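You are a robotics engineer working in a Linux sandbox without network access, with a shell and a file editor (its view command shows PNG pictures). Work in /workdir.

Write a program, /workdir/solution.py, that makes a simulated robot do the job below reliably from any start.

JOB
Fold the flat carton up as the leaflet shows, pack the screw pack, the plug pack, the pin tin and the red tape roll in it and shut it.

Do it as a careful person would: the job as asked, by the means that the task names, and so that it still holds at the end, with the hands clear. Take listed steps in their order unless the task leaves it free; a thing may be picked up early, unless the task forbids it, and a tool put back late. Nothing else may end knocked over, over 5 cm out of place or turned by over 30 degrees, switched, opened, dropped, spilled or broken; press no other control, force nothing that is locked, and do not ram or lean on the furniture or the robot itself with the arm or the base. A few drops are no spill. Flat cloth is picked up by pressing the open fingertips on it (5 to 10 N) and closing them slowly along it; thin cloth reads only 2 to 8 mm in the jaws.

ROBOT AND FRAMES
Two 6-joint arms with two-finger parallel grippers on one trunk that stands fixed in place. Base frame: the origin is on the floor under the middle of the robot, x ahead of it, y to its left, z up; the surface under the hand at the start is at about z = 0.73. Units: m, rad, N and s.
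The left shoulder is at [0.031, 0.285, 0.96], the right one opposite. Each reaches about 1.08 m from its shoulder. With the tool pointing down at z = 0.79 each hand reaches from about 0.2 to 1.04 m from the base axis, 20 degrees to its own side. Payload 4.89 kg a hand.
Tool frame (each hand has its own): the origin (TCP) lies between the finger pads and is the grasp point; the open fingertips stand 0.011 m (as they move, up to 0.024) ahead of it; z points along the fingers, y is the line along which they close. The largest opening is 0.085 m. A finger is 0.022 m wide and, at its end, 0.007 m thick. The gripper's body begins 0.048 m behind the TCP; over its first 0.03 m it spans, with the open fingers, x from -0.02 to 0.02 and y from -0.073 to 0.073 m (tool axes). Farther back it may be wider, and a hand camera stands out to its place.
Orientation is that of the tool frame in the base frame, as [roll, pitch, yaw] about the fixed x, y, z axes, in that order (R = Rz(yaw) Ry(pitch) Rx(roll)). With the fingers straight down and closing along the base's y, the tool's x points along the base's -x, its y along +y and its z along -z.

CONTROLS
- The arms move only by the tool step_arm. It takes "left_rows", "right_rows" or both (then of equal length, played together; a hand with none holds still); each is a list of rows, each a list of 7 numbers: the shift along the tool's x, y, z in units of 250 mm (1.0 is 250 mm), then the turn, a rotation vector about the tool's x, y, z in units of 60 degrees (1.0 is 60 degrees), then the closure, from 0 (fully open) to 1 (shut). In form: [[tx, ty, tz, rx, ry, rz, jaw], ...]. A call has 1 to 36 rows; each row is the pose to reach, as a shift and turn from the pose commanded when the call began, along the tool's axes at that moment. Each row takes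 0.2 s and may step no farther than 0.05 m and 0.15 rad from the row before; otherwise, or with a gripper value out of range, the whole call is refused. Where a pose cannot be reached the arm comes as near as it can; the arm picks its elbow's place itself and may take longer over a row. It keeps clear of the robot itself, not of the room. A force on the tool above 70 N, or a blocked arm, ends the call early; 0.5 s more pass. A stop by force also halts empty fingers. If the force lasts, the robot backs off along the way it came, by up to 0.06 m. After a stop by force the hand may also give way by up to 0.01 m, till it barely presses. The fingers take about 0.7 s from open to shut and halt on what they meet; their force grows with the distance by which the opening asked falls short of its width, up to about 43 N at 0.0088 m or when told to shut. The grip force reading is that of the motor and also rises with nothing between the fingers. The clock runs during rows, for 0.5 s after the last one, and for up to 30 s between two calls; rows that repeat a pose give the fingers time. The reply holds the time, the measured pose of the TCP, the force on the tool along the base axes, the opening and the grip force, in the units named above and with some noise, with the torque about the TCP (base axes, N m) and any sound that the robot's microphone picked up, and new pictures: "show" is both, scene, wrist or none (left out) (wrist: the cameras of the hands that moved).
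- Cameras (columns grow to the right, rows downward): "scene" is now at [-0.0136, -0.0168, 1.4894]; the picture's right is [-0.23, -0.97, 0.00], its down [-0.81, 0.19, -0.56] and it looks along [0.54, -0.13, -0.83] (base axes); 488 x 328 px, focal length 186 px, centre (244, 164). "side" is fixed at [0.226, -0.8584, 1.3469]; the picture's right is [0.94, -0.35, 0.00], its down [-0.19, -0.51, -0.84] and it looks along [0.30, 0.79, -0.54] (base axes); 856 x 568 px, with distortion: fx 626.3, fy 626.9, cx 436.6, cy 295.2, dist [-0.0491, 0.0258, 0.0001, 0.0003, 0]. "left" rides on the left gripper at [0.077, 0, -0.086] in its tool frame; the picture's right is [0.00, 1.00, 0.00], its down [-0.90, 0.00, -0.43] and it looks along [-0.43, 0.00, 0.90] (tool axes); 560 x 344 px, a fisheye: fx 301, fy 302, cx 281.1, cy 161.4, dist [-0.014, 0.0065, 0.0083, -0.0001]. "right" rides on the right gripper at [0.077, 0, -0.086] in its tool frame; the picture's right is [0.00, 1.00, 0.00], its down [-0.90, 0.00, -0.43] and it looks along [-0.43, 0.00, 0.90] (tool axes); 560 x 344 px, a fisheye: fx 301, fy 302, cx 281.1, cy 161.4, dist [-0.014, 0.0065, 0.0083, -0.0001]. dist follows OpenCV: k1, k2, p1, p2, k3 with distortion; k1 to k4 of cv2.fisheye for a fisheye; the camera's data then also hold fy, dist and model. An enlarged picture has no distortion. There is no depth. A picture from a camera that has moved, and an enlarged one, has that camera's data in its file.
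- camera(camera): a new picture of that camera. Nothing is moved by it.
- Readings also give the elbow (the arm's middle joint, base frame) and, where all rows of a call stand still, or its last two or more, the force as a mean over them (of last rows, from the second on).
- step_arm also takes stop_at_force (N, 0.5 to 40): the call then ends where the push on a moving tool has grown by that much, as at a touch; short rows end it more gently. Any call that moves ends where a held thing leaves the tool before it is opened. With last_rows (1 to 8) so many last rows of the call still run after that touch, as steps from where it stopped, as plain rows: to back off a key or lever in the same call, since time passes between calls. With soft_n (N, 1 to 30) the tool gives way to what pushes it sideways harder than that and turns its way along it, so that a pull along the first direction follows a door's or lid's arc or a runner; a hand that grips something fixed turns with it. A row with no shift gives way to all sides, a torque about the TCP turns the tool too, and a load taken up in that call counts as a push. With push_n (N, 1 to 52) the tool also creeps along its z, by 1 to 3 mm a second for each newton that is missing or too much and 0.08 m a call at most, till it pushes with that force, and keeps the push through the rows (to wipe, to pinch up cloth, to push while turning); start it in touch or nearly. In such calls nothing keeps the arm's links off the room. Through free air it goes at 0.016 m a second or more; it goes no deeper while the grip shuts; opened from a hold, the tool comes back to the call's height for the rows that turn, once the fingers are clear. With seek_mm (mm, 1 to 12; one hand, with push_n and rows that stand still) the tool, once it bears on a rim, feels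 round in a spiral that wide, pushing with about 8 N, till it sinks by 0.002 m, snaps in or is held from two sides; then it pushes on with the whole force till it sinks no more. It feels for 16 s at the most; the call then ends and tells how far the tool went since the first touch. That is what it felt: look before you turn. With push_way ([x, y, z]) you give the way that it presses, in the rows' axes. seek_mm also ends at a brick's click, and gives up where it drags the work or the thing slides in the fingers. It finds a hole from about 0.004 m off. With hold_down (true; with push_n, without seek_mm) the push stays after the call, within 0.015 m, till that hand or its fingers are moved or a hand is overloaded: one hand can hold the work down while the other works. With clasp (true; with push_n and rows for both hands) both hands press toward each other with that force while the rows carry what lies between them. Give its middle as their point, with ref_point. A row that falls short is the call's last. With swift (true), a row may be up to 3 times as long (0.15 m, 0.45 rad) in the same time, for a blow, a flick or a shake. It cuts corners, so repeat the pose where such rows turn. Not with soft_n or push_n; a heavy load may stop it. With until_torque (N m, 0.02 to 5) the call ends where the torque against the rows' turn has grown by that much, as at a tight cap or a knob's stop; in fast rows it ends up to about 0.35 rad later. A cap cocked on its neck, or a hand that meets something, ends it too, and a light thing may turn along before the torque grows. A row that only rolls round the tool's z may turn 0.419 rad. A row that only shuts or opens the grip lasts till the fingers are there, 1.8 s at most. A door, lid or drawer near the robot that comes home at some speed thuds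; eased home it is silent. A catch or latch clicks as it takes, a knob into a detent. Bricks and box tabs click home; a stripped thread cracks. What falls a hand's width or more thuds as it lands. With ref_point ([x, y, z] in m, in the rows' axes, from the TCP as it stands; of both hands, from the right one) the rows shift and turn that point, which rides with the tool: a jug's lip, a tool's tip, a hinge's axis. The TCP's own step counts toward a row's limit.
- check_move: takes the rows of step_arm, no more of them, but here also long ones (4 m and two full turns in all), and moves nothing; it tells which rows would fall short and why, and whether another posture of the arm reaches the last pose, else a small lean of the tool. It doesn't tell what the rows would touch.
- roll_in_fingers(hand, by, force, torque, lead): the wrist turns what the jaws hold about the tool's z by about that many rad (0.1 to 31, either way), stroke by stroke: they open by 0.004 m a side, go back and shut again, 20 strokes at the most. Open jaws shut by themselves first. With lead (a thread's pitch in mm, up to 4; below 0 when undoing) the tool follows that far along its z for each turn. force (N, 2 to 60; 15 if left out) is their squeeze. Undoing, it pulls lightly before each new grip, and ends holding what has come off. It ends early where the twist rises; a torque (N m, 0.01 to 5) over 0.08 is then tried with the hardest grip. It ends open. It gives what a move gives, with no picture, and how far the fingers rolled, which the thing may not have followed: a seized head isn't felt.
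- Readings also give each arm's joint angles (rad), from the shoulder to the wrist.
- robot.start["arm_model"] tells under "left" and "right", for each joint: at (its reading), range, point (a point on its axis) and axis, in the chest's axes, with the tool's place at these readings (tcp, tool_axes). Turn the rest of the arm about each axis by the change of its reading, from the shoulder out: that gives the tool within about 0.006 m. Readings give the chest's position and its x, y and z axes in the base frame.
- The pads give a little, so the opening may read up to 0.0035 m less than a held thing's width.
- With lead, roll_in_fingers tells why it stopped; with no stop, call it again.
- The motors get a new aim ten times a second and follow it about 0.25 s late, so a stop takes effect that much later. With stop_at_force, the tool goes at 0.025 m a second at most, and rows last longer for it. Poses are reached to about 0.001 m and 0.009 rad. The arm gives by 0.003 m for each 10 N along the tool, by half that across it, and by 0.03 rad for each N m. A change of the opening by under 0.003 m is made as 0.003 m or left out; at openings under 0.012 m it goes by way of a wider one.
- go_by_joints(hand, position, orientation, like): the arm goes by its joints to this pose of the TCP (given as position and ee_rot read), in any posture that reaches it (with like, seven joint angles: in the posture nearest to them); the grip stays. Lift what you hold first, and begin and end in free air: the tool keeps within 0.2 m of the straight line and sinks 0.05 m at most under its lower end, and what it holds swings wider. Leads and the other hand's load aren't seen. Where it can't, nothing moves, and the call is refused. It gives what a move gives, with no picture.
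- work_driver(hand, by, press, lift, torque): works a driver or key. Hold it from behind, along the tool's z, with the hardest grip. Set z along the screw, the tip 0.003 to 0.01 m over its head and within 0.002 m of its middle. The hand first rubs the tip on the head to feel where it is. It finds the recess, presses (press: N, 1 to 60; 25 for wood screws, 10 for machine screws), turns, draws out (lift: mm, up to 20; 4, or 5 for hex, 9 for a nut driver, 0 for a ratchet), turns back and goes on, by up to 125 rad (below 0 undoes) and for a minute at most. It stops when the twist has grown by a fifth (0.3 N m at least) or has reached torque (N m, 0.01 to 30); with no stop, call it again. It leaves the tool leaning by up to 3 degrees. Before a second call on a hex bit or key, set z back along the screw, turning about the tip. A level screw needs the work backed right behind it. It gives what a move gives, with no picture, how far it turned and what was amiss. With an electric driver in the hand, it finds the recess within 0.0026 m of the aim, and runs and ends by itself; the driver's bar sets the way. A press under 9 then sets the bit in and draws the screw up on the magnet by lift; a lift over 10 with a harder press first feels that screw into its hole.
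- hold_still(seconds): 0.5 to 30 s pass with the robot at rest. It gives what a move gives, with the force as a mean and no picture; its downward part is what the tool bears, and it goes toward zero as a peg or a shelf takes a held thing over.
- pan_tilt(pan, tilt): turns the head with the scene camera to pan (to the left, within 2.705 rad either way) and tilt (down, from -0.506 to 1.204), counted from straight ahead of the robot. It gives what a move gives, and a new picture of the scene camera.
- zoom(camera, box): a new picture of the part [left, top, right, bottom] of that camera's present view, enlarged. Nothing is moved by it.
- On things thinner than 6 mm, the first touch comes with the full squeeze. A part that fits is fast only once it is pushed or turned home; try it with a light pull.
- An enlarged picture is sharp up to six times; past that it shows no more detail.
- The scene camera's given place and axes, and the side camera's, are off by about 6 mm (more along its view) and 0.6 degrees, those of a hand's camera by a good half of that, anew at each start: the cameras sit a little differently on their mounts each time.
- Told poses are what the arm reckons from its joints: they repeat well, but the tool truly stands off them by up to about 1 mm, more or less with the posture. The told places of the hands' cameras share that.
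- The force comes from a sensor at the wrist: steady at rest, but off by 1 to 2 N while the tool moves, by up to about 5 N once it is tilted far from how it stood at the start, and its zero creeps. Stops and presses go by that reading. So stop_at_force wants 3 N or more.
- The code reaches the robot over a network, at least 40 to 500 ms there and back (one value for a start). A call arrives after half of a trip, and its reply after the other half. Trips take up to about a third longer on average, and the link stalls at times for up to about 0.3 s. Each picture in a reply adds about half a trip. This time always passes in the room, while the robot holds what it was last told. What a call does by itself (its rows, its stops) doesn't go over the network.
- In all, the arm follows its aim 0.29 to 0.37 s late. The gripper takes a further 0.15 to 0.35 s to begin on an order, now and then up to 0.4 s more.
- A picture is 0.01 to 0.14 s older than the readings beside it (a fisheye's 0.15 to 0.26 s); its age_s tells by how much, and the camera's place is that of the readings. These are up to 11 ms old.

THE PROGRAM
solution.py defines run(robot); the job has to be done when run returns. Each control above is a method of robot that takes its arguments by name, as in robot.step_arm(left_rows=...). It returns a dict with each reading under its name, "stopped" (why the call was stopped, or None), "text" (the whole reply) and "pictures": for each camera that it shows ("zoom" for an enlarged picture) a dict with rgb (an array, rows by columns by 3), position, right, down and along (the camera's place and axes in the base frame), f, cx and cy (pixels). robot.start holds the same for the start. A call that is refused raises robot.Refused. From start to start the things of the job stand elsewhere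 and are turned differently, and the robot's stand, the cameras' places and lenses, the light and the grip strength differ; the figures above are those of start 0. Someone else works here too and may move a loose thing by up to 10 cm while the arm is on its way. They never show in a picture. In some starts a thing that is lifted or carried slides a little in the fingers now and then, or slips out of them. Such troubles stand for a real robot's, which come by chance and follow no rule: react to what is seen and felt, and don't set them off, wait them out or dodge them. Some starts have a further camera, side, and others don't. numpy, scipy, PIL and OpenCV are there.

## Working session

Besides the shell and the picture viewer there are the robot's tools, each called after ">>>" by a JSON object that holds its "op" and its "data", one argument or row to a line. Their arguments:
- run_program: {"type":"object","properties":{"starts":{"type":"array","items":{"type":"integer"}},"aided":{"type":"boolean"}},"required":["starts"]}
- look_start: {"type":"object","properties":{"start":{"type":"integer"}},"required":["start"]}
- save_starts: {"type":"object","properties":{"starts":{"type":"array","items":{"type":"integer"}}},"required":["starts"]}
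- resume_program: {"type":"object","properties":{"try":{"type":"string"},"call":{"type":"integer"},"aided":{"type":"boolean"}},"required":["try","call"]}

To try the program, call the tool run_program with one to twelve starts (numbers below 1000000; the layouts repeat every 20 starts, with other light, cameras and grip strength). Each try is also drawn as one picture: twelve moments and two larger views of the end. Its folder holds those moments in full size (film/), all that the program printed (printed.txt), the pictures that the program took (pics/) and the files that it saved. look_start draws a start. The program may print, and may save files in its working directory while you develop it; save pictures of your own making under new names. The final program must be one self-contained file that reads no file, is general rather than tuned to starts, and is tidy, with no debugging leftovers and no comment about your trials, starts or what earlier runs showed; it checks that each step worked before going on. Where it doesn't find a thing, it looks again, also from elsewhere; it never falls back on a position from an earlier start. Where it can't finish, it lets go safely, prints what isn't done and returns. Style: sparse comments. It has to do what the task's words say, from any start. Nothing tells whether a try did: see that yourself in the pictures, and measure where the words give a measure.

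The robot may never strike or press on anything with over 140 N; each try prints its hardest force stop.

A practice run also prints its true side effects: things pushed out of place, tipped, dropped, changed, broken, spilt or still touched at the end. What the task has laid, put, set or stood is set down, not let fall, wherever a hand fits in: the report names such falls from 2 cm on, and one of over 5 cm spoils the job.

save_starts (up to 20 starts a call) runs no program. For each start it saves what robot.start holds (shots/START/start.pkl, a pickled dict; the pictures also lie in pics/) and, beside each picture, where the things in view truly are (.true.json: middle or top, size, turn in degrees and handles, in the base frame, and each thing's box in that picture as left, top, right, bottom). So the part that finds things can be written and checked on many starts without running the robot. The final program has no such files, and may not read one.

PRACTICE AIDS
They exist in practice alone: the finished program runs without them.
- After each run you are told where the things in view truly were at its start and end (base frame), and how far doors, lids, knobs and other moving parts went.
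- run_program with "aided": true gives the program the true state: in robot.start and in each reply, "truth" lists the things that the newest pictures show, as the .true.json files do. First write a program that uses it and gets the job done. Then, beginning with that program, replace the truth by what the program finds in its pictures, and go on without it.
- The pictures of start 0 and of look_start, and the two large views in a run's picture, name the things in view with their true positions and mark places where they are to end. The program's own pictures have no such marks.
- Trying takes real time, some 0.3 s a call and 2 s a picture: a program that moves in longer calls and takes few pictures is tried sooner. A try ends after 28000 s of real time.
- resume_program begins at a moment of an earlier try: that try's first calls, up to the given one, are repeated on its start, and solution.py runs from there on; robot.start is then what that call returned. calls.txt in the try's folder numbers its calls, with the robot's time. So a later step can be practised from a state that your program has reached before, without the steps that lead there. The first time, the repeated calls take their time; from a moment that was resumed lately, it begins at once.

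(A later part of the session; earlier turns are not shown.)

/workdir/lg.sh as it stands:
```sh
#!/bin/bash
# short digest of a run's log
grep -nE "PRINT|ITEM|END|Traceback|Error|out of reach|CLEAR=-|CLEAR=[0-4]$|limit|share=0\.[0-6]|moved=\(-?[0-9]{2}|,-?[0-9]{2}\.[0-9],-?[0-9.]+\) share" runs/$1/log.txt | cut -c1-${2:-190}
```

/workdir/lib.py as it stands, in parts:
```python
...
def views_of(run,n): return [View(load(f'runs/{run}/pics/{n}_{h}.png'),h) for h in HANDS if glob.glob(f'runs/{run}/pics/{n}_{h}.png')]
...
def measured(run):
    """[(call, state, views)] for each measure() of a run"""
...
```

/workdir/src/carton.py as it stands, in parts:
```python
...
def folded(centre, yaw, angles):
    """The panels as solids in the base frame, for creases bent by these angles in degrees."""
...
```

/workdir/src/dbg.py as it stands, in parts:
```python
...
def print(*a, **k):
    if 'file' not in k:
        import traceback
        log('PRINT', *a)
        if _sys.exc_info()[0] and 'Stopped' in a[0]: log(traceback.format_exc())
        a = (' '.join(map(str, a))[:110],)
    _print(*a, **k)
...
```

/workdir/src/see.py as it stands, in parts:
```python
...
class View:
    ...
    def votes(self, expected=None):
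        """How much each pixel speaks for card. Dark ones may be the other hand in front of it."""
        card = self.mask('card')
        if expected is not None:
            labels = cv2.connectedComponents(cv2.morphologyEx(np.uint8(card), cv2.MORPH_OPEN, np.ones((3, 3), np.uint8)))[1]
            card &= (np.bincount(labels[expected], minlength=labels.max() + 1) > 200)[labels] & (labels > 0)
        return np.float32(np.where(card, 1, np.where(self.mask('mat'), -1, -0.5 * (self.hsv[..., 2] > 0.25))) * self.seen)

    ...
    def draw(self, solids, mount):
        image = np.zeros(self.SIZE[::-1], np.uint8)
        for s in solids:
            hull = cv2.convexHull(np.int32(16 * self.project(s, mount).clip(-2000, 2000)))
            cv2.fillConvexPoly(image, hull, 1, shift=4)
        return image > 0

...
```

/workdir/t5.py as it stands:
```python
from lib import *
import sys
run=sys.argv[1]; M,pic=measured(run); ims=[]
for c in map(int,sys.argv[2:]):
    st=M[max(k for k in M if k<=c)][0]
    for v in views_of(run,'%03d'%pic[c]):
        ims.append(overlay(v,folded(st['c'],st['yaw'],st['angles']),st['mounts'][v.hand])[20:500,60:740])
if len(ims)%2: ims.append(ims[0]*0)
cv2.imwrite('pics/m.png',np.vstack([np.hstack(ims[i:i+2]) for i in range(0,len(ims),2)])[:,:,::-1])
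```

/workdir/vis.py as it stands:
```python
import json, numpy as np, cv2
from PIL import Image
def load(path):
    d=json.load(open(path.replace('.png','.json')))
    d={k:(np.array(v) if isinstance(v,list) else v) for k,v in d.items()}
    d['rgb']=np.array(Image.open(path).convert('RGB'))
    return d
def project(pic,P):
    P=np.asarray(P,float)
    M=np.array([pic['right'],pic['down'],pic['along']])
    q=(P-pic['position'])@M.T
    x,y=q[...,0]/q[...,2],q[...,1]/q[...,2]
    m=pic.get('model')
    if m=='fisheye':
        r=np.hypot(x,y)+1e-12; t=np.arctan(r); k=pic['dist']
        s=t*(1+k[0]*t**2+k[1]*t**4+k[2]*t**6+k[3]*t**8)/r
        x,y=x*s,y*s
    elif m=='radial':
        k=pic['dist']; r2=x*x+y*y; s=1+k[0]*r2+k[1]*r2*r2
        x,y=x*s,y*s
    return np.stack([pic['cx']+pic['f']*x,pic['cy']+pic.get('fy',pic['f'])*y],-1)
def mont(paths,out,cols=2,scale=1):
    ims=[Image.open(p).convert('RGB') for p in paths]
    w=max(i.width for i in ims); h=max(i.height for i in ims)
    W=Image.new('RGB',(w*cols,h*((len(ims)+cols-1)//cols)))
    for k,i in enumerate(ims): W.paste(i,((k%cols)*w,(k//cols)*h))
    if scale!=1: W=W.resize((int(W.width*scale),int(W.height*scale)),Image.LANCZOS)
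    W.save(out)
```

>>> {"op": "run_program", "data": {
  "starts": [8,9,10,19],
  "aided": true
}}

```text
start 8: the program ran to its end; ended at 1076 s after 350 calls; force stops 0; side effects: none; picture: runs/044_start8/film.png
truly, at the start (base frame, m): flat carton middle [0.622, 0.014, 0.743], turned -177.0 degrees; screw pack middle [0.792, 0.316, 0.752], turned -107.0 degrees; flat carton inside top [0.622, 0.013, 0.745], turned -177.0 degrees; plug pack middle [0.661, 0.405, 0.749], turned 74.0 degrees; pin tin middle [0.814, -0.297, 0.751], turned 162.0 degrees; red tape roll middle [0.655, -0.367, 0.751], turned -39.0 degrees; flat carton left lid wing middle [0.735, -0.186, 0.743], turned to 0.0 degrees (shut 90.0, open 0.0); flat carton lid middle [0.633, -0.189, 0.743], turned to 0.0 degrees (shut 90.0, open 0.0); flat carton lid flap middle [0.639, -0.283, 0.743], turned to 0.0 degrees (shut 90.0, open 0.0); flat carton left back ear middle [0.739, -0.083, 0.743], turned to 0.0 degrees (shut 90.0, open 0.0); flat carton back wall middle [0.628, -0.09, 0.743], turned to -0.0 degrees (shut 90.0, open 0.0); flat carton right lid wing middle [0.533, -0.198, 0.743], turned to 0.0 degrees (shut 90.0, open 0.0); flat carton inner wall middle [0.612, 0.175, 0.743], turned to 0.0 degrees (shut 90.0, open 0.0); flat carton board middle [0.657, -0.009, 0.736], turned -87.0 degrees; flat carton right back ear middle [0.516, -0.096, 0.743], turned to 0.0 degrees (shut 90.0, open 0.0); flat carton wall top middle [0.614, 0.147, 0.743], turned to -0.0 degrees (shut 90.0, open 0.0)
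truly, at the end (base frame, m): flat carton middle [0.614, 0.044, 0.743], turned -175.0 degrees; screw pack middle [0.65, 0.077, 0.755], turned 95.0 degrees; flat carton inside top [0.614, 0.043, 0.745], turned -175.0 degrees; plug pack middle [0.58, 0.01, 0.755], turned -86.0 degrees; pin tin middle [0.851, -0.108, 0.739], turned -114.0 degrees; red tape roll middle [0.655, -0.367, 0.751], turned -39.0 degrees; flat carton right lid wing middle [0.551, -0.165, 0.776], turned to 96.6 degrees (shut 90.0, open 0.0); flat carton lid flap middle [0.637, -0.24, 0.782], turned to 57.6 degrees (shut 90.0, open 0.0); flat carton lid middle [0.63, -0.158, 0.757], turned to -1.2 degrees (shut 90.0, open 0.0); flat carton left lid wing middle [0.71, -0.152, 0.776], turned to 94.7 degrees (shut 90.0, open 0.0); flat carton right back ear middle [0.562, -0.034, 0.768], turned to 93.3 degrees (shut 90.0, open 0.0); flat carton right front ear middle [0.551, 0.115, 0.768], turned to 89.6 degrees (shut 90.0, open 0.0); flat carton wall top middle [0.608, 0.12, 0.793], turned to 91.0 degrees (shut 90.0, open 0.0); flat carton front wall middle [0.608, 0.123, 0.769], turned to 89.4 degrees (shut 90.0, open 0.0); flat carton back wall middle [0.622, -0.06, 0.746], turned to 6.8 degrees (shut 90.0, open 0.0); flat carton inner wall middle [0.608, 0.116, 0.769], turned to 88.2 degrees (shut 90.0, open 0.0)
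truly, parts that move: flat carton left lid wing turns from 90 (shut) to 0 (open) degrees: 0 at the start, 0 to 163.2 on the way, 94.7 at the end; flat carton lid turns from 90 (shut) to 0 (open) degrees: 0 at the start, -1.2 to 13 on the way, -1.2 at the end; flat carton lid flap turns from 90 (shut) to 0 (open) degrees: 0 at the start, -1.7 to 116.2 on the way, 57.6 at the end; flat carton left back ear turns from 90 (shut) to 0 (open) degrees: 0 at the start, -68.3 to 161.9 on the way, 94.7 at the end; flat carton back wall turns from 90 (shut) to 0 (open) degrees: -0 at the start, -0 to 40.7 on the way, 6.8 at the end; flat carton right lid wing turns from 90 (shut) to 0 (open) degrees: 0 at the start, 0 to 162.9 on the way, 96.6 at the end; flat carton inner wall turns from 90 (shut) to 0 (open) degrees: 0 at the start, 0 to 109 on the way, 88.2 at the end; flat carton right back ear turns from 90 (shut) to 0 (open) degrees: 0 at the start, -70.9 to 159.6 on the way, 93.3 at the end
Trying again: the pin tin slipped
Trying again: the pin tin has moved
Trying again: the pin tin slipped
Trying again: the pin tin was not found
Trying again: the pin tin was not found
Trying again: the pin tin was not found
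Stopped: it did not work in several tries. Not done: pack the four things, shut the lid

start 9: the program ran to its end; ended at 671 s after 242 calls; force stops 0; side effects: none; picture: runs/044_start9/film.png
truly, at the start (base frame, m): flat carton middle [0.581, 0.096, 0.743], turned 164.0 degrees; screw pack middle [0.51, 0.339, 0.752], turned -88.0 degrees; flat carton inside top [0.58, 0.094, 0.745], turned 164.0 degrees; plug pack middle [0.596, 0.385, 0.752], turned 37.0 degrees; pin tin middle [0.515, -0.322, 0.751], turned -31.0 degrees; red tape roll middle [0.677, -0.325, 0.751], turned 135.0 degrees; flat carton left lid wing middle [0.622, -0.131, 0.743], turned to 0.0 degrees (shut 90.0, open 0.0); flat carton left back ear middle [0.66, -0.035, 0.743], turned to 0.0 degrees (shut 90.0, open 0.0); flat carton lid middle [0.525, -0.1, 0.743], turned to -0.0 degrees (shut 90.0, open 0.0); flat carton lid flap middle [0.499, -0.191, 0.743], turned to 0.0 degrees (shut 90.0, open 0.0); flat carton inner wall middle [0.625, 0.25, 0.743], turned to -0.0 degrees (shut 90.0, open 0.0); flat carton back wall middle [0.552, -0.005, 0.743], turned to -0.0 degrees (shut 90.0, open 0.0); flat carton wall top middle [0.617, 0.223, 0.743], turned to -0.0 degrees (shut 90.0, open 0.0); flat carton board middle [0.577, 0.026, 0.736], turned -91.0 degrees; flat carton front wall middle [0.609, 0.196, 0.743], turned to -0.0 degrees (shut 90.0, open 0.0); flat carton left front ear middle [0.717, 0.166, 0.743], turned to -0.0 degrees (shut 90.0, open 0.0)
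truly, at the end (base frame, m): flat carton middle [0.58, 0.091, 0.743], turned 164.0 degrees; screw pack middle [0.624, 0.108, 0.755], turned -106.0 degrees; flat carton inside top [0.579, 0.089, 0.745], turned 164.0 degrees; plug pack middle [0.534, 0.072, 0.755], turned -106.0 degrees; flat carton right front ear middle [0.546, 0.179, 0.768], turned to 89.6 degrees (shut 90.0, open 0.0); flat carton back wall middle [0.558, 0.014, 0.769], turned to 87.7 degrees (shut 90.0, open 0.0); flat carton wall top middle [0.601, 0.164, 0.793], turned to 90.9 degrees (shut 90.0, open 0.0); flat carton right back ear middle [0.503, 0.034, 0.768], turned to 89.5 degrees (shut 90.0, open 0.0); flat carton left back ear middle [0.614, 0.002, 0.768], turned to 89.5 degrees (shut 90.0, open 0.0); flat carton front wall middle [0.602, 0.167, 0.769], turned to 89.4 degrees (shut 90.0, open 0.0); flat carton inner wall middle [0.6, 0.16, 0.769], turned to 88.2 degrees (shut 90.0, open 0.0); flat carton lid flap middle [0.598, 0.156, 0.766], turned to 84.8 degrees (shut 90.0, open 0.0); flat carton right side middle [0.497, 0.115, 0.769], turned to 91.4 degrees (shut 90.0, open 0.0); flat carton right lid wing middle [0.502, 0.108, 0.771], turned to 96.7 degrees (shut 90.0, open 0.0); flat carton board middle [0.577, 0.026, 0.736], turned -91.0 degrees; flat carton lid middle [0.578, 0.084, 0.79], turned to 94.9 degrees (shut 90.0, open 0.0)
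truly, parts that move: flat carton left lid wing turns from 90 (shut) to 0 (open) degrees: 0 at the start, 0 to 162 on the way, 95.5 at the end; flat carton left back ear turns from 90 (shut) to 0 (open) degrees: 0 at the start, -69.9 to 162 on the way, 89.5 at the end; flat carton lid turns from 90 (shut) to 0 (open) degrees: -0 at the start, -0.9 to 94.9 on the way, 94.9 at the end; flat carton lid flap turns from 90 (shut) to 0 (open) degrees: 0 at the start, -1.4 to 116.8 on the way, 84.8 at the end; flat carton inner wall turns from 90 (shut) to 0 (open) degrees: -0 at the start, -0 to 111.7 on the way, 88.2 at the end; flat carton back wall turns from 90 (shut) to 0 (open) degrees: -0 at the start, -0.1 to 90.6 on the way, 87.7 at the end; flat carton wall top turns from 90 (shut) to 0 (open) degrees: -0 at the start, -0 to 98.4 on the way, 90.9 at the end; flat carton front wall turns from 90 (shut) to 0 (open) degrees: -0 at the start, -0 to 90.7 on the way, 89.4 at the end
The carton is folded, packed and shut.

start 10: the program ran to its end; ended at 763 s after 256 calls; force stops 0; side effects: none; picture: runs/044_start10/film.png
truly, at the start (base frame, m): flat carton middle [0.573, 0.092, 0.743], turned -180.0 degrees; screw pack middle [0.623, 0.333, 0.752], turned 131.0 degrees; flat carton inside top [0.573, 0.09, 0.745], turned -180.0 degrees; plug pack middle [0.662, 0.436, 0.748], turned -85.0 degrees; pin tin middle [0.59, -0.277, 0.751], turned 165.0 degrees; red tape roll middle [0.603, -0.39, 0.748], turned -169.0 degrees; flat carton lid flap middle [0.573, -0.206, 0.743], turned to 0.0 degrees (shut 90.0, open 0.0); flat carton right lid wing middle [0.472, -0.115, 0.743], turned to 0.0 degrees (shut 90.0, open 0.0); flat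 carton lid middle [0.573, -0.112, 0.743], turned to 0.0 degrees (shut 90.0, open 0.0); flat carton left lid wing middle [0.674, -0.115, 0.743], turned to 0.0 degrees (shut 90.0, open 0.0); flat carton inner wall middle [0.573, 0.252, 0.743], turned to 0.0 degrees (shut 90.0, open 0.0); flat carton back wall middle [0.573, -0.013, 0.743], turned to -0.0 degrees (shut 90.0, open 0.0); flat carton right back ear middle [0.462, -0.012, 0.743], turned to 0.0 degrees (shut 90.0, open 0.0); flat carton wall top middle [0.573, 0.224, 0.743], turned to 0.0 degrees (shut 90.0, open 0.0); flat carton front wall middle [0.573, 0.196, 0.743], turned to -0.0 degrees (shut 90.0, open 0.0); flat carton left front ear middle [0.685, 0.197, 0.743], turned to -0.0 degrees (shut 90.0, open 0.0)
truly, at the end (base frame, m): flat carton middle [0.576, 0.114, 0.743], turned 179.0 degrees; screw pack middle [0.614, 0.141, 0.755], turned 89.0 degrees; flat carton inside top [0.576, 0.112, 0.745], turned 179.0 degrees; plug pack middle [0.538, 0.083, 0.755], turned -92.0 degrees; pin tin middle [0.605, 0.083, 0.754], turned -103.0 degrees; red tape roll middle [0.544, 0.143, 0.754], turned -157.0 degrees; flat carton lid flap middle [0.573, -0.058, 0.931], turned to 47.9 degrees (shut 90.0, open 0.0); flat carton right lid wing middle [0.487, -0.017, 0.856], turned to 75.3 degrees (shut 90.0, open 0.0); flat carton lid middle [0.574, -0.033, 0.845], turned to 19.6 degrees (shut 90.0, open 0.0); flat carton left lid wing middle [0.66, -0.019, 0.856], turned to 77.6 degrees (shut 90.0, open 0.0); flat carton right front ear middle [0.52, 0.191, 0.768], turned to 89.6 degrees (shut 90.0, open 0.0); flat carton wall top middle [0.577, 0.19, 0.794], turned to 90.4 degrees (shut 90.0, open 0.0);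 flat carton front wall middle [0.577, 0.193, 0.769], turned to 89.4 degrees (shut 90.0, open 0.0); flat carton inner wall middle [0.577, 0.186, 0.769], turned to 88.8 degrees (shut 90.0, open 0.0); flat carton right back ear middle [0.516, 0.041, 0.768], turned to 94.5 degrees (shut 90.0, open 0.0); flat carton back wall middle [0.574, 0.017, 0.761], turned to 44.4 degrees (shut 90.0, open 0.0)
truly, parts that move: flat carton lid flap turns from 90 (shut) to 0 (open) degrees: 0 at the start, -3.8 to 114.5 on the way, 47.9 at the end; flat carton right lid wing turns from 90 (shut) to 0 (open) degrees: 0 at the start, 0 to 157.1 on the way, 75.3 at the end; flat carton lid turns from 90 (shut) to 0 (open) degrees: 0 at the start, -0.9 to 40.4 on the way, 19.6 at the end; flat carton left lid wing turns from 90 (shut) to 0 (open) degrees: 0 at the start, 0 to 159.4 on the way, 77.6 at the end; flat carton inner wall turns from 90 (shut) to 0 (open) degrees: 0 at the start, 0 to 110 on the way, 88.8 at the end; flat carton back wall turns from 90 (shut) to 0 (open) degrees: -0 at the start, -0 to 90.7 on the way, 44.4 at the end; flat carton right back ear turns from 90 (shut) to 0 (open) degrees: 0 at the start, -68.2 to 161.4 on the way, 94.5 at the end; flat carton wall top turns from 90 (shut) to 0 (open) degrees: 0 at the start, 0 to 98.4 on the way, 90.4 at the end
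Trying again: the pin tin has moved
Stopped: debug.<locals>.logged() takes 1 positional argument but 4 were given. Not done: shut the lid

start 19: the program ran to its end; ended at 491 s after 156 calls; force stops 0; side effects: none; picture: runs/044_start19/film.png
truly, at the start (base frame, m): flat carton middle [0.486, -0.125, 0.743], turned -3.0 degrees; screw pack middle [0.498, 0.26, 0.752], turned -108.0 degrees; flat carton inside top [0.486, -0.124, 0.745], turned -3.0 degrees; plug pack middle [0.59, 0.36, 0.752], turned 68.0 degrees; pin tin middle [0.624, -0.333, 0.751], turned 38.0 degrees; red tape roll middle [0.513, -0.385, 0.751], turned -146.0 degrees; flat carton inner wall middle [0.476, -0.286, 0.743], turned to 0.0 degrees (shut 90.0, open 0.0); flat carton wall top middle [0.478, -0.258, 0.743], turned to -0.0 degrees (shut 90.0, open 0.0); flat carton front wall middle [0.48, -0.229, 0.743], turned to -0.0 degrees (shut 90.0, open 0.0); flat carton right front ear middle [0.591, -0.236, 0.743], turned to -0.0 degrees (shut 90.0, open 0.0); flat carton left front ear middle [0.368, -0.224, 0.743], turned to -0.0 degrees (shut 90.0, open 0.0); flat carton lid flap middle [0.502, 0.172, 0.743], turned to 0.0 degrees (shut 90.0, open 0.0); flat carton right side middle [0.597, -0.132, 0.743], turned to -0.0 degrees (shut 90.0, open 0.0); flat carton lid middle [0.497, 0.078, 0.743], turned to 0.0 degrees (shut 90.0, open 0.0); flat carton right lid wing middle [0.598, 0.075, 0.743], turned to 0.0 degrees (shut 90.0, open 0.0); flat carton left side middle [0.374, -0.119, 0.743], turned to -0.0 degrees (shut 90.0, open 0.0)
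truly, at the end (base frame, m): flat carton middle [0.486, -0.126, 0.743], turned -3.0 degrees; screw pack middle [0.498, 0.26, 0.752], turned -108.0 degrees; flat carton inside top [0.486, -0.124, 0.745], turned -3.0 degrees; plug pack middle [0.59, 0.36, 0.752], turned 68.0 degrees; pin tin middle [0.624, -0.333, 0.751], turned 38.0 degrees; red tape roll middle [0.513, -0.385, 0.751], turned -146.0 degrees; flat carton lid flap middle [0.503, 0.171, 0.743], turned to 0.0 degrees (shut 90.0, open 0.0); flat carton left lid wing middle [0.396, 0.086, 0.743], turned to -0.0 degrees (shut 90.0, open 0.0); flat carton lid middle [0.497, 0.077, 0.743], turned to -0.0 degrees (shut 90.0, open 0.0); flat carton inner wall middle [0.477, -0.286, 0.743], turned to 0.0 degrees (shut 90.0, open 0.0); flat carton right lid wing middle [0.598, 0.075, 0.743], turned to -0.0 degrees (shut 90.0, open 0.0); flat carton wall top middle [0.478, -0.258, 0.743], turned to 0.0 degrees (shut 90.0, open 0.0); flat carton back wall middle [0.492, -0.022, 0.743], turned to 0.0 degrees (shut 90.0, open 0.0); flat carton front wall middle [0.48, -0.23, 0.743], turned to -0.0 degrees (shut 90.0, open 0.0); flat carton left back ear middle [0.38, -0.016, 0.744], turned to 0.0 degrees (shut 90.0, open 0.0); flat carton left front ear middle [0.369, -0.224, 0.743], turned to -0.0 degrees (shut 90.0, open 0.0)
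truly, parts that move: flat carton inner wall turns from 90 (shut) to 0 (open) degrees: 0 at the start, 0 to 0 on the way, 0 at the end; flat carton wall top turns from 90 (shut) to 0 (open) degrees: -0 at the start, -0 to -0 on the way, 0 at the end; flat carton front wall turns from 90 (shut) to 0 (open) degrees: -0 at the start, -0 to -0 on the way, -0 at the end; flat carton right front ear turns from 90 (shut) to 0 (open) degrees: -0 at the start, -0 to -0 on the way, -0 at the end; flat carton left front ear turns from 90 (shut) to 0 (open) degrees: -0 at the start, -0 to -0 on the way, -0 at the end; flat carton lid flap turns from 90 (shut) to 0 (open) degrees: 0 at the start, 0 to 0 on the way, 0 at the end; flat carton right side turns from 90 (shut) to 0 (open) degrees: -0 at the start, -0 to -0 on the way, 0 at the end; flat carton lid turns from 90 (shut) to 0 (open) degrees: 0 at the start, 0 to 0 on the way, -0 at the end
Trying again: the carton could not be held down
Trying again: the carton could not be held down
Trying again: the carton could not be held down
Trying again: the carton could not be held down
Stopped: it did not work in several tries. Not done: raise the sides, turn in the front ears, raise the front
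```

```bash
cd /workdir; head -22 runs/044_start19/log.txt | cut -c1-200; echo; bash lg.sh 044_start8 170 | head -30; grep -nE "raise_back|take_lid" runs/044_start8/log.txt | cut -c1-260; echo; bash lg.sh 044_start10 200;  bash lg.sh 044_start9 200
```

```text
#1 t=3 look:535<look_out:545 | F tip=[-49.0, -169.8, 320.3] F=[0, 0, -1] gap=85.0 | B tip=[-46.1, 170.3, 319.6] F=[0, 0, -1] gap=85.0
#2 t=8 look:535<find_carton:572 | F tip=[0.6, -135.2, 130.4] F=[-1, 0, -1] gap=85.0 | B tip=[-0.0, 268.6, 129.8] F=[0, 0, -1] gap=85.0
#3 t=13 look:535<look_over:551 | F tip=[-30.0, -80.2, 158.2] F=[0, 0, 0] gap=85.0 | B tip=[-27.6, 220.0, 159.1] F=[-1, 0, 0] gap=85.0
#4 t=16 find_carton:577 | F tip=[-0.5, 0.8, 15.0] F=[0, 0, 0] gap=19.6
#5 t=18 touch:502<find_carton:578 | F tip=[-0.0, -0.7, 5.6] F=[-1, 0, 0] gap=19.6
#6 t=20 touch:502<find_carton:579 | F tip=[0.4, -0.7, 1.8] F=[-1, 0, -1] gap=19.6 ERR=10mm,0d STOP stopped in row 6 (right hand): the force on the tool changed
#7 t=22 find_carton:582 | F tip=[1.4, -120.2, 140.0] F=[0, -1, 0] gap=85.0
#8 t=27 rest_on:616<pin:625 | B tip=[-0.3, 24.9, 60.5] F=[0, 0, -1] gap=0.0
#9 t=30 touch:502<rest_on:617 | B tip=[-0.2, 25.1, 16.5] F=[0, 0, -1] gap=0.0
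#10 t=32 touch:502<rest_on:617 | B tip=[1.0, 25.1, 7.1] F=[1, -1, -2] gap=0.0 ERR=9mm,0d STOP stopped in row 8 (left hand): the force on the tool changed 
#11 t=34 look:535<look_over:551 | F tip=[-29.0, -110.2, 158.9] F=[-1, 0, 0] gap=85.0
   SURVEY moved=(-0.0,-0.0,0.0) share=0.06  || true-est=(0.0,0.3,-0.0) 
#12 t=37 look:535<look_over:551 | F tip=[-30.2, -109.3, 158.6] F=[-1, -1, 0] gap=85.0
   SURVEY moved=(-0.0,-0.0,0.0) share=0.06  || true-est=(0.0,0.3,-0.0) 
#13 t=39 look:535<look_over:551 | F tip=[-30.2, -159.7, 159.2] F=[-1, -1, 0] gap=85.0
   SURVEY moved=(-0.0,-0.0,0.0) share=0.12  || true-est=(0.0,0.3,-0.0) 
#14 t=42 withdraw:530<survey:599 | B tip=[0.1, 67.4, 125.5] F=[0, -1, 0] gap=0.0
#15 t=47 look:535<look_out:545 | B tip=[40.2, 297.4, 308.0] F=[-1, 1, 0] gap=84.8 ERR=4mm,0d | F tip=[58.4, -42.3, 307.3] F=[0, 0, 0] gap=85.0
   SURVEY moved=(-0.1,0.2,0.0) share=0.93  || true-est=(0.1,0.1,-0.0) 
#16 t=50 look:535<look_over:551 | F tip=[-31.5, -108.3, 159.3] F=[-1, 0, 0] gap=85.0
   SURVEY moved=(-0.3,-0.7,-0.0) share=0.92  || true-est=(0.4,0.9,-0.0) 
#17 t=55 rest_on:616<pin:625 | B tip=[1.4, 24.5, 60.8] F=[1, 0, 0] gap=0.0

171:   ITEM screw pack left [0.791 0.316 0.752] tilt 6 share 0.12 (array([ 0.7, -0.4, -0.2]), 0)
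191:   ITEM plug pack left [0.66  0.408 0.751] tilt 19 share 0.21 (array([ 1.5,  0.4, -2.7]), 15)
198:   SURVEY moved=(-0.0,-0.0,0.0) share=0.44 w+=129 w-=98 be+=85 be-=87 ba=34 li=2 fl=55 || true-est=(-0.4,0.3,-0.4) fr=89 to=91 in=88 ba=35 fl=58 s+=91 fe+=90 be+=93 w
218:   ITEM pin tin right [ 0.814 -0.297  0.751] tilt 3 share 0.97 (array([-0.4,  0.4,  0.3]), 0)
224:PRINT Trying again: the pin tin slipped
239:   ITEM pin tin right [ 0.81  -0.303  0.75 ] tilt 3 share 0.96 (array([-0.7, -0.3,  0.5]), 0)
241:PRINT Trying again: the pin tin has moved
256:   ITEM pin tin right [ 0.743 -0.251  0.751] tilt 2 share 0.87 (array([-0.5,  0.2,  0.2]), 0)
262:PRINT Trying again: the pin tin slipped
265:   SURVEY moved=(8.1,-32.4,1.2) share=0.79 w+=130 w-=98 be+=85 be-=87 ba=33 li=2 fl=55 || true-est=(0.4,0.3,0.5) fr=89 to=91 in=88 ba=7 fl=58 s+=91 fe+=90 be+=93 w+=9
302:PRINT Trying again: the pin tin was not found
339:PRINT Trying again: the pin tin was not found
376:PRINT Trying again: the pin tin was not found
381:PRINT Stopped: it did not work in several tries. Not done: pack the four things, shut the lid
382:Traceback (most recent call last):
394:END true-est=(0.4,0.5,0.2) fr=89 to=91 in=88 ba=7 fl=58 s+=91 fe+=90 be+=93 w+=97 s-=91 fe-=90 be-=95 w-=95 scre=[-38, -29, 12],0 plug=[37, 32, 12],0 pin =[-223, 172,
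132:#127 t=331 take_lid:825<raise_back:838 | B tip=[1.0, 333.5, 215.9] F=[0, 1, -4] gap=69.1
133:#128 t=333 take_lid:826<raise_back:838 | F tip=[-0.2, -85.9, 19.1] F=[-1, -1, 0] gap=9.5 oF=[0, 1, -4]
134:#129 t=335 take_lid:827<raise_back:838 | B tip=[0.4, 266.0, 144.2] F=[0, 0, -4] gap=69.1
135:#130 t=338 take_lid:829<raise_back:838 | F tip=[-0.1, -76.2, 19.9] F=[0, 1, -1] gap=9.5 | B tip=[0.3, 231.6, 152.3] F=[0, 0, -3] gap=30.4
136:#131 t=340 take_lid:831<raise_back:838 | B tip=[-0.2, 206.9, 127.9] F=[1, -1, -4] gap=23.9
137:#132 t=342 take_lid:832<raise_back:838 | B tip=[0.2, 207.1, 127.8] F=[0, -2, -4] gap=3.2
138:#133 t=344 raise_back:839<attempt:1070 | B tip=[0.1, 80.2, 180.6] F=[0, -2, 0] gap=2.9
139:#135 t=351 raise_back:841<attempt:1070 | B tip=[0.3, 209.2, 125.0] F=[0, 2, -4] gap=2.9
141:#137 t=355 let_go_front:798<raise_back:843 | F tip=[0.2, -76.0, 99.9] F=[0, 0, -1] gap=30.4 oF=[0, 1, -4]

177:   ITEM screw pack left [0.624 0.334 0.751] tilt 1 share 0.84 (array([-0.6, -1.1,  1.1]), 0)
184:   SURVEY moved=(-1.1,-0.1,0.2) share=0.65 w+=75 w-=82 be+=85 be-=82 ba=34 li=4 fl=55 || true-est=(0.7,0.5,-0.4) fr=89 to=91 in=89 ba=35 li=11 fl=54 s+=90 fe+=90 be+=95 w+=75 s-=90 fe-=90 be-=93 w
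194:   ITEM plug pack left [0.662 0.439 0.75 ] tilt 17 share 0.50 (array([ 0.8,  0.2, -3.4]), 15)
201:   SURVEY moved=(-0.5,-0.8,-0.2) share=0.62 w+=76 w-=82 be+=85 be-=84 ba=31 li=3 fl=55 || true-est=(1.2,1.2,0.3) fr=89 to=91 in=89 ba=28 li=10 fl=54 s+=90 fe+=90 be+=94 w+=75 s-=90 fe-=90 be-=93 w
215:   ITEM pin tin right [ 0.589 -0.276  0.752] tilt 2 share 1.00 (array([ 1.2, -1.2, -0.6]), 0)
217:PRINT Trying again: the pin tin has moved
229:   ITEM pin tin right [ 0.513 -0.225  0.751] tilt 1 share 1.00 (array([ 1.3, -1.1, -0.4]), 0)
246:   ITEM red tape roll right [ 0.602 -0.39   0.748] tilt 21 share 0.90 (array([ 0.6, -1.1,  0.4]), 21)
253:   SURVEY moved=(0.7,-0.1,0.0) share=0.64 w+=76 w-=82 be+=85 be-=85 ba=28 li=10 fl=55 || true-est=(-2.1,0.8,0.0) fr=89 to=91 in=89 ba=28 li=10 fl=54 s+=90 fe+=90 be+=94 w+=75 s-=90 fe-=90 be-=93 w
274:PRINT Stopped: debug.<locals>.logged() takes 1 positional argument but 4 were given. Not done: shut the lid
275:Traceback (most recent call last):
301:TypeError: debug.<locals>.logged() takes 1 positional argument but 4 were given
306:END true-est=(-1.5,-17.0,-1.0) fr=89 to=90 in=89 ba=44 li=20 fl=48 s+=90 fe+=90 be+=94 w+=75 s-=90 fe-=90 be-=93 w-=78 scre=[-39, -44, 12],0 plug=[37, 14, 12],0 pin =[-30, 14, 11],0 red =[31, -46,
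171:   ITEM screw pack left [0.51  0.339 0.752] tilt 3 share 0.12 (array([ 0.4, -0.2, -0.3]), 0)
188:   ITEM plug pack left [0.594 0.385 0.755] tilt 9 share 0.32 (array([ 1.6, -0.4, -3.5]), 0)
195:   SURVEY moved=(2.1,-2.5,0.0) share=0.51 w+=120 w-=96 be+=85 be-=87 ba=38 li=1 fl=55 || true-est=(-2.6,3.0,-0.2) fr=89 to=91 in=88 ba=36 fl=57 s+=92 fe+=90 be+=94 w+=97 s-=91 fe-=90 be-=95 w-=96
205:   ITEM pin tin right [ 0.516 -0.322  0.752] tilt 1 share 1.00 (array([-0.7,  1.1, -0.7]), 0)
212:   SURVEY moved=(-1.9,0.4,0.1) share=0.52 w+=119 w-=96 be+=85 be-=87 ba=37 li=2 fl=55 || true-est=(1.2,0.3,-0.2) fr=89 to=91 in=88 ba=36 fl=57 s+=92 fe+=90 be+=94 w+=97 s-=91 fe-=90 be-=95 w-=96
222:   ITEM red tape roll right [ 0.678 -0.326  0.751] tilt 5 share 0.97 (array([-1.4,  0.8, -0.3]), 0)
229:   SURVEY moved=(-0.0,-0.0,0.0) share=0.37 w+=120 w-=96 be+=85 be-=87 ba=35 li=1 fl=55 || true-est=(1.2,0.3,-0.2) fr=89 to=91 in=88 ba=36 fl=57 s+=92 fe+=90 be+=94 w+=97 s-=91 fe-=90 be-=95 w-=96
260:PRINT The carton is folded, packed and shut.
262:END true-est=(0.4,-0.0,-0.2) fr=89 to=91 in=88 ba=88 li=95 fl=85 s+=91 fe+=90 be+=90 w+=97 s-=91 fe-=90 be-=90 w-=96 scre=[-37, -28, 12],0 plug=[40, 31, 12],0 pin =[-32, 32, 11],0 red =[30, -28, 1
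```

```bash
cd /workdir && python3 t5.py 044_start19 11 16 && sed -n '136,165p;262,273p' runs/044_start10/log.txt | cut -c1-230; echo; sed -n '218,228p;256,266p' runs/044_start8/log.txt | cut -c1-200
```

```text
#131 t=342 take_lid:827<raise_back:838 | B tip=[-0.1, 265.5, 144.1] F=[-1, -1, 1] gap=69.3
#132 t=344 take_lid:829<raise_back:838 | F tip=[0.1, -75.0, 20.2] F=[0, 1, 0] gap=9.6 | B tip=[-0.1, 231.0, 152.3] F=[0, -1, 2] gap=30.9
#133 t=346 take_lid:831<raise_back:838 | B tip=[-0.1, 207.0, 127.5] F=[0, -1, 1] gap=25.2
#134 t=348 take_lid:832<raise_back:838 | B tip=[-0.3, 208.6, 126.8] F=[-1, -5, 1] gap=3.6 ERR=2mm,1d oF=[0, 5, 0]
#135 t=351 raise_back:839<attempt:1070 | B tip=[0.0, 80.8, 181.4] F=[-1, -4, -2] gap=3.3
#137 t=358 raise_back:841<attempt:1070 | B tip=[-0.5, 210.1, 126.4] F=[0, -3, -1] gap=2.7 ERR=2mm,0d oF=[0, 5, 0]
#138 t=360 grip:505<let_go_front:797 | F tip=[0.3, -75.4, 21.0] F=[0, 0, 0] gap=30.3
#139 t=362 let_go_front:798<raise_back:843 | F tip=[0.2, -75.4, 100.1] F=[0, 1, 1] gap=30.3
#140 t=364 look:535<look_over:551 | F tip=[30.3, 29.6, 159.1] F=[0, 0, 0] gap=84.9
   SURVEY moved=(1.1,-4.2,0.2) share=0.98 be+=85 be-=85 ba=35 li=7 || true-est=(0.7,1.2,-0.1) fr=89 to=92 in=87 ba=35 li=11 s+=90 fe+=90 be+=95 s-=90 fe-=90 be-=93
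#141 t=368 fold_wing:861<attempt:1070 | F tip=[-127.9, 214.0, 85.5] F=[1, 1, -2] gap=0.0
#142 t=376 fold_wing:862<attempt:1070 | F tip=[-53.1, 182.7, 116.6] F=[1, 2, -4] gap=0.0
#144 t=387 fold_wing:864<attempt:1070 | F tip=[-109.1, 123.9, 172.2] F=[0, 1, -1] gap=0.0
#145 t=390 look:535<look_over:551 | F tip=[29.0, 90.1, 159.6] F=[0, 0, -1] gap=85.0
   SURVEY moved=(0.4,-1.5,0.2) share=0.81 w-=65 be+=85 be-=83 ba=34 li=11 || true-est=(0.3,1.7,-0.3) fr=89 to=92 in=87 ba=35 li=11 s+=90 fe+=90 be+=95 s-=90 fe-=90 be-=93 w-=76
#146 t=394 fold_wing:861<attempt:1070 | F tip=[-127.2, 214.1, 85.8] F=[1, 0, -2] gap=0.0
#147 t=402 fold_wing:862<attempt:1070 | F tip=[-52.4, 182.8, 116.7] F=[1, 2, -4] gap=0.0
#149 t=413 fold_wing:864<attempt:1070 | F tip=[-109.3, 124.6, 172.9] F=[0, 0, -2] gap=0.0
#150 t=416 look:535<look_over:551 | F tip=[29.6, 90.0, 159.8] F=[0, 0, 0] gap=85.0
   SURVEY moved=(-0.2,0.4,-0.0) share=0.82 w-=75 be+=85 be-=83 ba=33 li=13 || true-est=(0.5,1.2,-0.3) fr=89 to=92 in=87 ba=35 li=11 s+=90 fe+=90 be+=95 s-=90 fe-=90 be-=93 w-=76
#151 t=420 fold_wing:861<attempt:1070 | F tip=[126.4, 214.4, 85.3] F=[0, 1, -1] gap=0.0
#152 t=427 fold_wing:862<attempt:1070 | F tip=[51.4, 182.5, 116.7] F=[0, 3, -5] gap=0.0 oF=[-1, -1, 4]
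#154 t=438 fold_wing:864<attempt:1070 | F tip=[108.1, 124.6, 172.6] F=[1, 1, -2] gap=0.0
#155 t=442 look:535<look_over:551 | F tip=[29.3, 90.2, 159.7] F=[0, 0, -1] gap=85.0
   SURVEY moved=(-0.1,-0.0,-0.1) share=0.87 w+=76 w-=76 be+=85 be-=82 ba=33 li=13 || true-est=(0.6,2.2,-0.2) fr=89 to=92 in=87 ba=35 li=11 s+=90 fe+=90 be+=95 w+=75 s-=90 fe-=90 be-=93 w-=76
#156 t=446 hold_front:789<fold_flap:876 | F tip=[-0.1, -76.1, 61.0] F=[0, 0, -1] gap=35.1
#157 t=448 touch:502<hold_front:790 | F tip=[0.0, -76.0, 22.0] F=[0, 0, -1] gap=35.1
#158 t=451 hold_front:792<fold_flap:876 | F tip=[0.1, -75.8, 19.7] F=[0, 0, -1] gap=9.6
#159 t=452 grip:505<fold_flap:877 | B tip=[-0.3, 213.7, 124.8] F=[0, 0, 1] gap=14.1
#160 t=454 fold_flap:878<attempt:1070 | B tip=[0.0, 226.3, 143.0] F=[-1, 0, 2] gap=14.1
#241 t=721 rest_on:616<lower_lid:900 | F tip=[0.1, -75.8, 110.9] F=[0, 1, -2] gap=0.0
#242 t=724 touch:502<rest_on:617 | F tip=[-0.2, -75.8, 65.7] F=[0, 1, -2] gap=0.0
#243 t=726 touch:502<rest_on:617 | F tip=[0.1, -76.0, 52.8] F=[0, 1, -2] gap=0.0 ERR=5mm,0d STOP stopped in row 9 (left hand): the force on the tool changed 
#244 t=728 press:635<lower_lid:901 | F tip=[0.0, -77.0, 51.8] F=[-2, 3, -22] gap=0.0 ERR=8mm,1d
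#245 t=732 lower_lid:904<act:1145 | B tip=[0.2, 276.9, 27.6] F=[0, 0, 0] gap=70.5 oF=[-1, 2, -20]
#246 t=736 lower_lid:906<act:1145 | B tip=[0.6, 189.3, 130.7] F=[0, -2, 2] gap=69.9 oF=[-1, 3, -20]
#247 t=739 lower_lid:906<act:1145 | B tip=[-0.1, 91.4, 92.2] F=[0, -1, 0] gap=70.5 oF=[-1, 3, -19]
#248 t=741 lower_lid:906<act:1145 | B tip=[0.6, 73.5, 80.9] F=[-1, -1, -1] gap=70.5 oF=[-1, 3, -19]
#249 t=744 lower_lid:906<act:1145 | B tip=[-0.3, 58.4, 74.3] F=[0, -2, -5] gap=72.9 ERR=3mm,0d oF=[0, 4, -18]
#250 t=746 lower_lid:907<act:1145 | B tip=[-0.3, 53.3, 68.4] F=[-1, -6, -6] gap=73.5 ERR=4mm,0d oF=[0, 4, -18]
#251 t=747 ease:640<tuck_flap:915 | F tip=[-0.1, -77.2, 52.0] F=[0, 1, -2] gap=0.0 oF=[-2, -6, -6]
#252 t=750 tuck_flap:916<act:1146 | F tip=[0.1, -93.4, 120.5] F=[0, 0, 0] gap=0.0 oF=[-1, -4, -6]

   ITEM pin tin right [ 0.814 -0.297  0.751] tilt 3 share 0.97 (array([-0.4,  0.4,  0.3]), 0)
#207 t=600 look:535<take:1001 | B tip=[-170.6, 321.1, 57.1] F=[0, 0, 0] gap=65.5
#208 t=601 take:1006<pack:1060 | B tip=[-170.6, 320.8, 35.4] F=[0, 0, 0] gap=65.5
#209 t=604 touch:502<take:1007 | B tip=[-172.5, 321.3, 7.6] F=[0, 0, 0] gap=65.5
#210 t=606 grip:505<take:1011 | B tip=[-172.5, 321.4, 3.7] F=[-1, 0, 0] gap=47.5
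#211 t=608 carry:1036<pack:1061 | B tip=[-172.3, 321.2, 84.9] F=[-1, 0, 1] gap=41.9 ERR=322mm,87d STOP stopped in row 6 (right hand): the held thing left the tool;
PRINT Trying again: the pin tin slipped
#212 t=610 withdraw:530<attempt:1073 | B tip=[-171.2, 321.1, 214.9] F=[0, 0, 0] gap=41.9
#213 t=614 look:535<look_over:551 | B tip=[30.3, 0.0, 158.6] F=[0, 1, 0] gap=84.8
   SURVEY moved=(-1.2,0.3,-0.0) share=0.91 w+=129 w-=98 be+=85 be-=87 ba=34 li=2 fl=55 || true-est=(1.1,-0.0,-0.3) fr=89 to=91 in=88 ba=35 fl=58 s+=91 fe+=90 be+=93 w+=97 s-=91 fe-=90 be-=95 w-=97
#214 t=618 park:959<find_item:970 | B tip=[195.6, 348.4, 257.5] F=[0, 1, 0] gap=84.8
   ITEM pin tin right [ 0.743 -0.251  0.751] tilt 2 share 0.87 (array([-0.5,  0.2,  0.2]), 0)
#239 t=707 look:535<take:1001 | B tip=[-101.9, 270.6, 58.3] F=[0, -1, -1] gap=66.4
#240 t=708 take:1006<pack:1060 | B tip=[-101.1, 270.8, 35.9] F=[0, -1, 0] gap=66.4
#241 t=711 touch:502<take:1007 | B tip=[-102.7, 270.3, 8.0] F=[0, 0, -1] gap=66.4
#242 t=713 grip:505<take:1011 | B tip=[-102.7, 270.4, 3.7] F=[0, 1, 0] gap=47.2
#243 t=720 carry:1036<pack:1061 | B tip=[-154.4, 61.5, 84.1] F=[0, 0, 0] gap=42.5 ERR=127mm,0d STOP stopped in row 31 (right hand): the held thing left the tool
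PRINT Trying again: the pin tin slipped
#244 t=722 withdraw:530<attempt:1073 | B tip=[-154.1, 61.1, 213.8] F=[0, 0, 0] gap=42.5
#245 t=727 look:535<look_over:551 | B tip=[30.3, 0.2, 158.7] F=[0, 1, 0] gap=85.0
   SURVEY moved=(8.1,-32.4,1.2) share=0.79 w+=130 w-=98 be+=85 be-=87 ba=33 li=2 fl=55 || true-est=(0.4,0.3,0.5) fr=89 to=91 in=88 ba=7 fl=58 s+=91 fe+=90 be+=93 w+=97 s-=91 fe-=90 be-=95 w-=95
#246 t=730 look:535<look_over:551 | B tip=[30.4, -0.6, 158.3] F=[0, 1, 0] gap=85.0
```

View /workdir/pics/m.png

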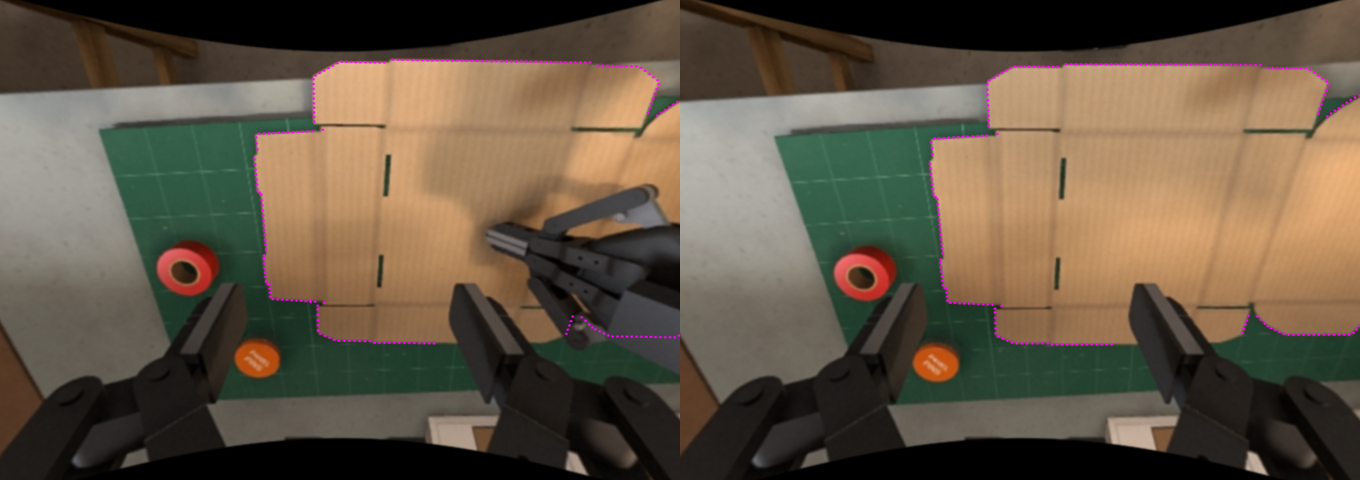

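```bash
cd /workdir && cat > t9.py <<'E'
from lib import *
import sys
ims=[]
for a in sys.argv[1:]:
    run,c=a.split(':'); M,pic=measured(run); st=M[max(k for k in M if k<=int(c))][0]
    for v in views_of(run,'%03d'%pic[int(c)]):
        vt=v.votes(v.draw(folded(st['c'],st['yaw'],st['angles']),st['mounts'][v.hand]))
        im=v.rgb*255*0.6; im[vt>0]+=(100,0,100); ims.append(np.uint8(im)[20:500,60:740])
        print(np.round(v.hsv[60:75,300:500].reshape(-1,3).mean(0),2))
if len(ims)%2: ims.append(ims[0]*0)
cv2.imwrite('pics/m.png',cv2.resize(np.vstack([np.hstack(ims[i:i+2]) for i in range(0,len(ims),2)])[:,:,::-1],None,fx=.7,fy=.7))
E
python3 t9.py 044_start19:11 044_start19:16 044_start10:145 044_start9:$(grep -B1 "share=0.37" runs/044_start9/log.txt | head -1 | cut -d' ' -f1 | tr -d '#')
```

```text
[17.24  0.18  0.11]
[17.11  0.19  0.11]
[83.41  0.27  0.14]
[20.75  0.37  0.05]
```

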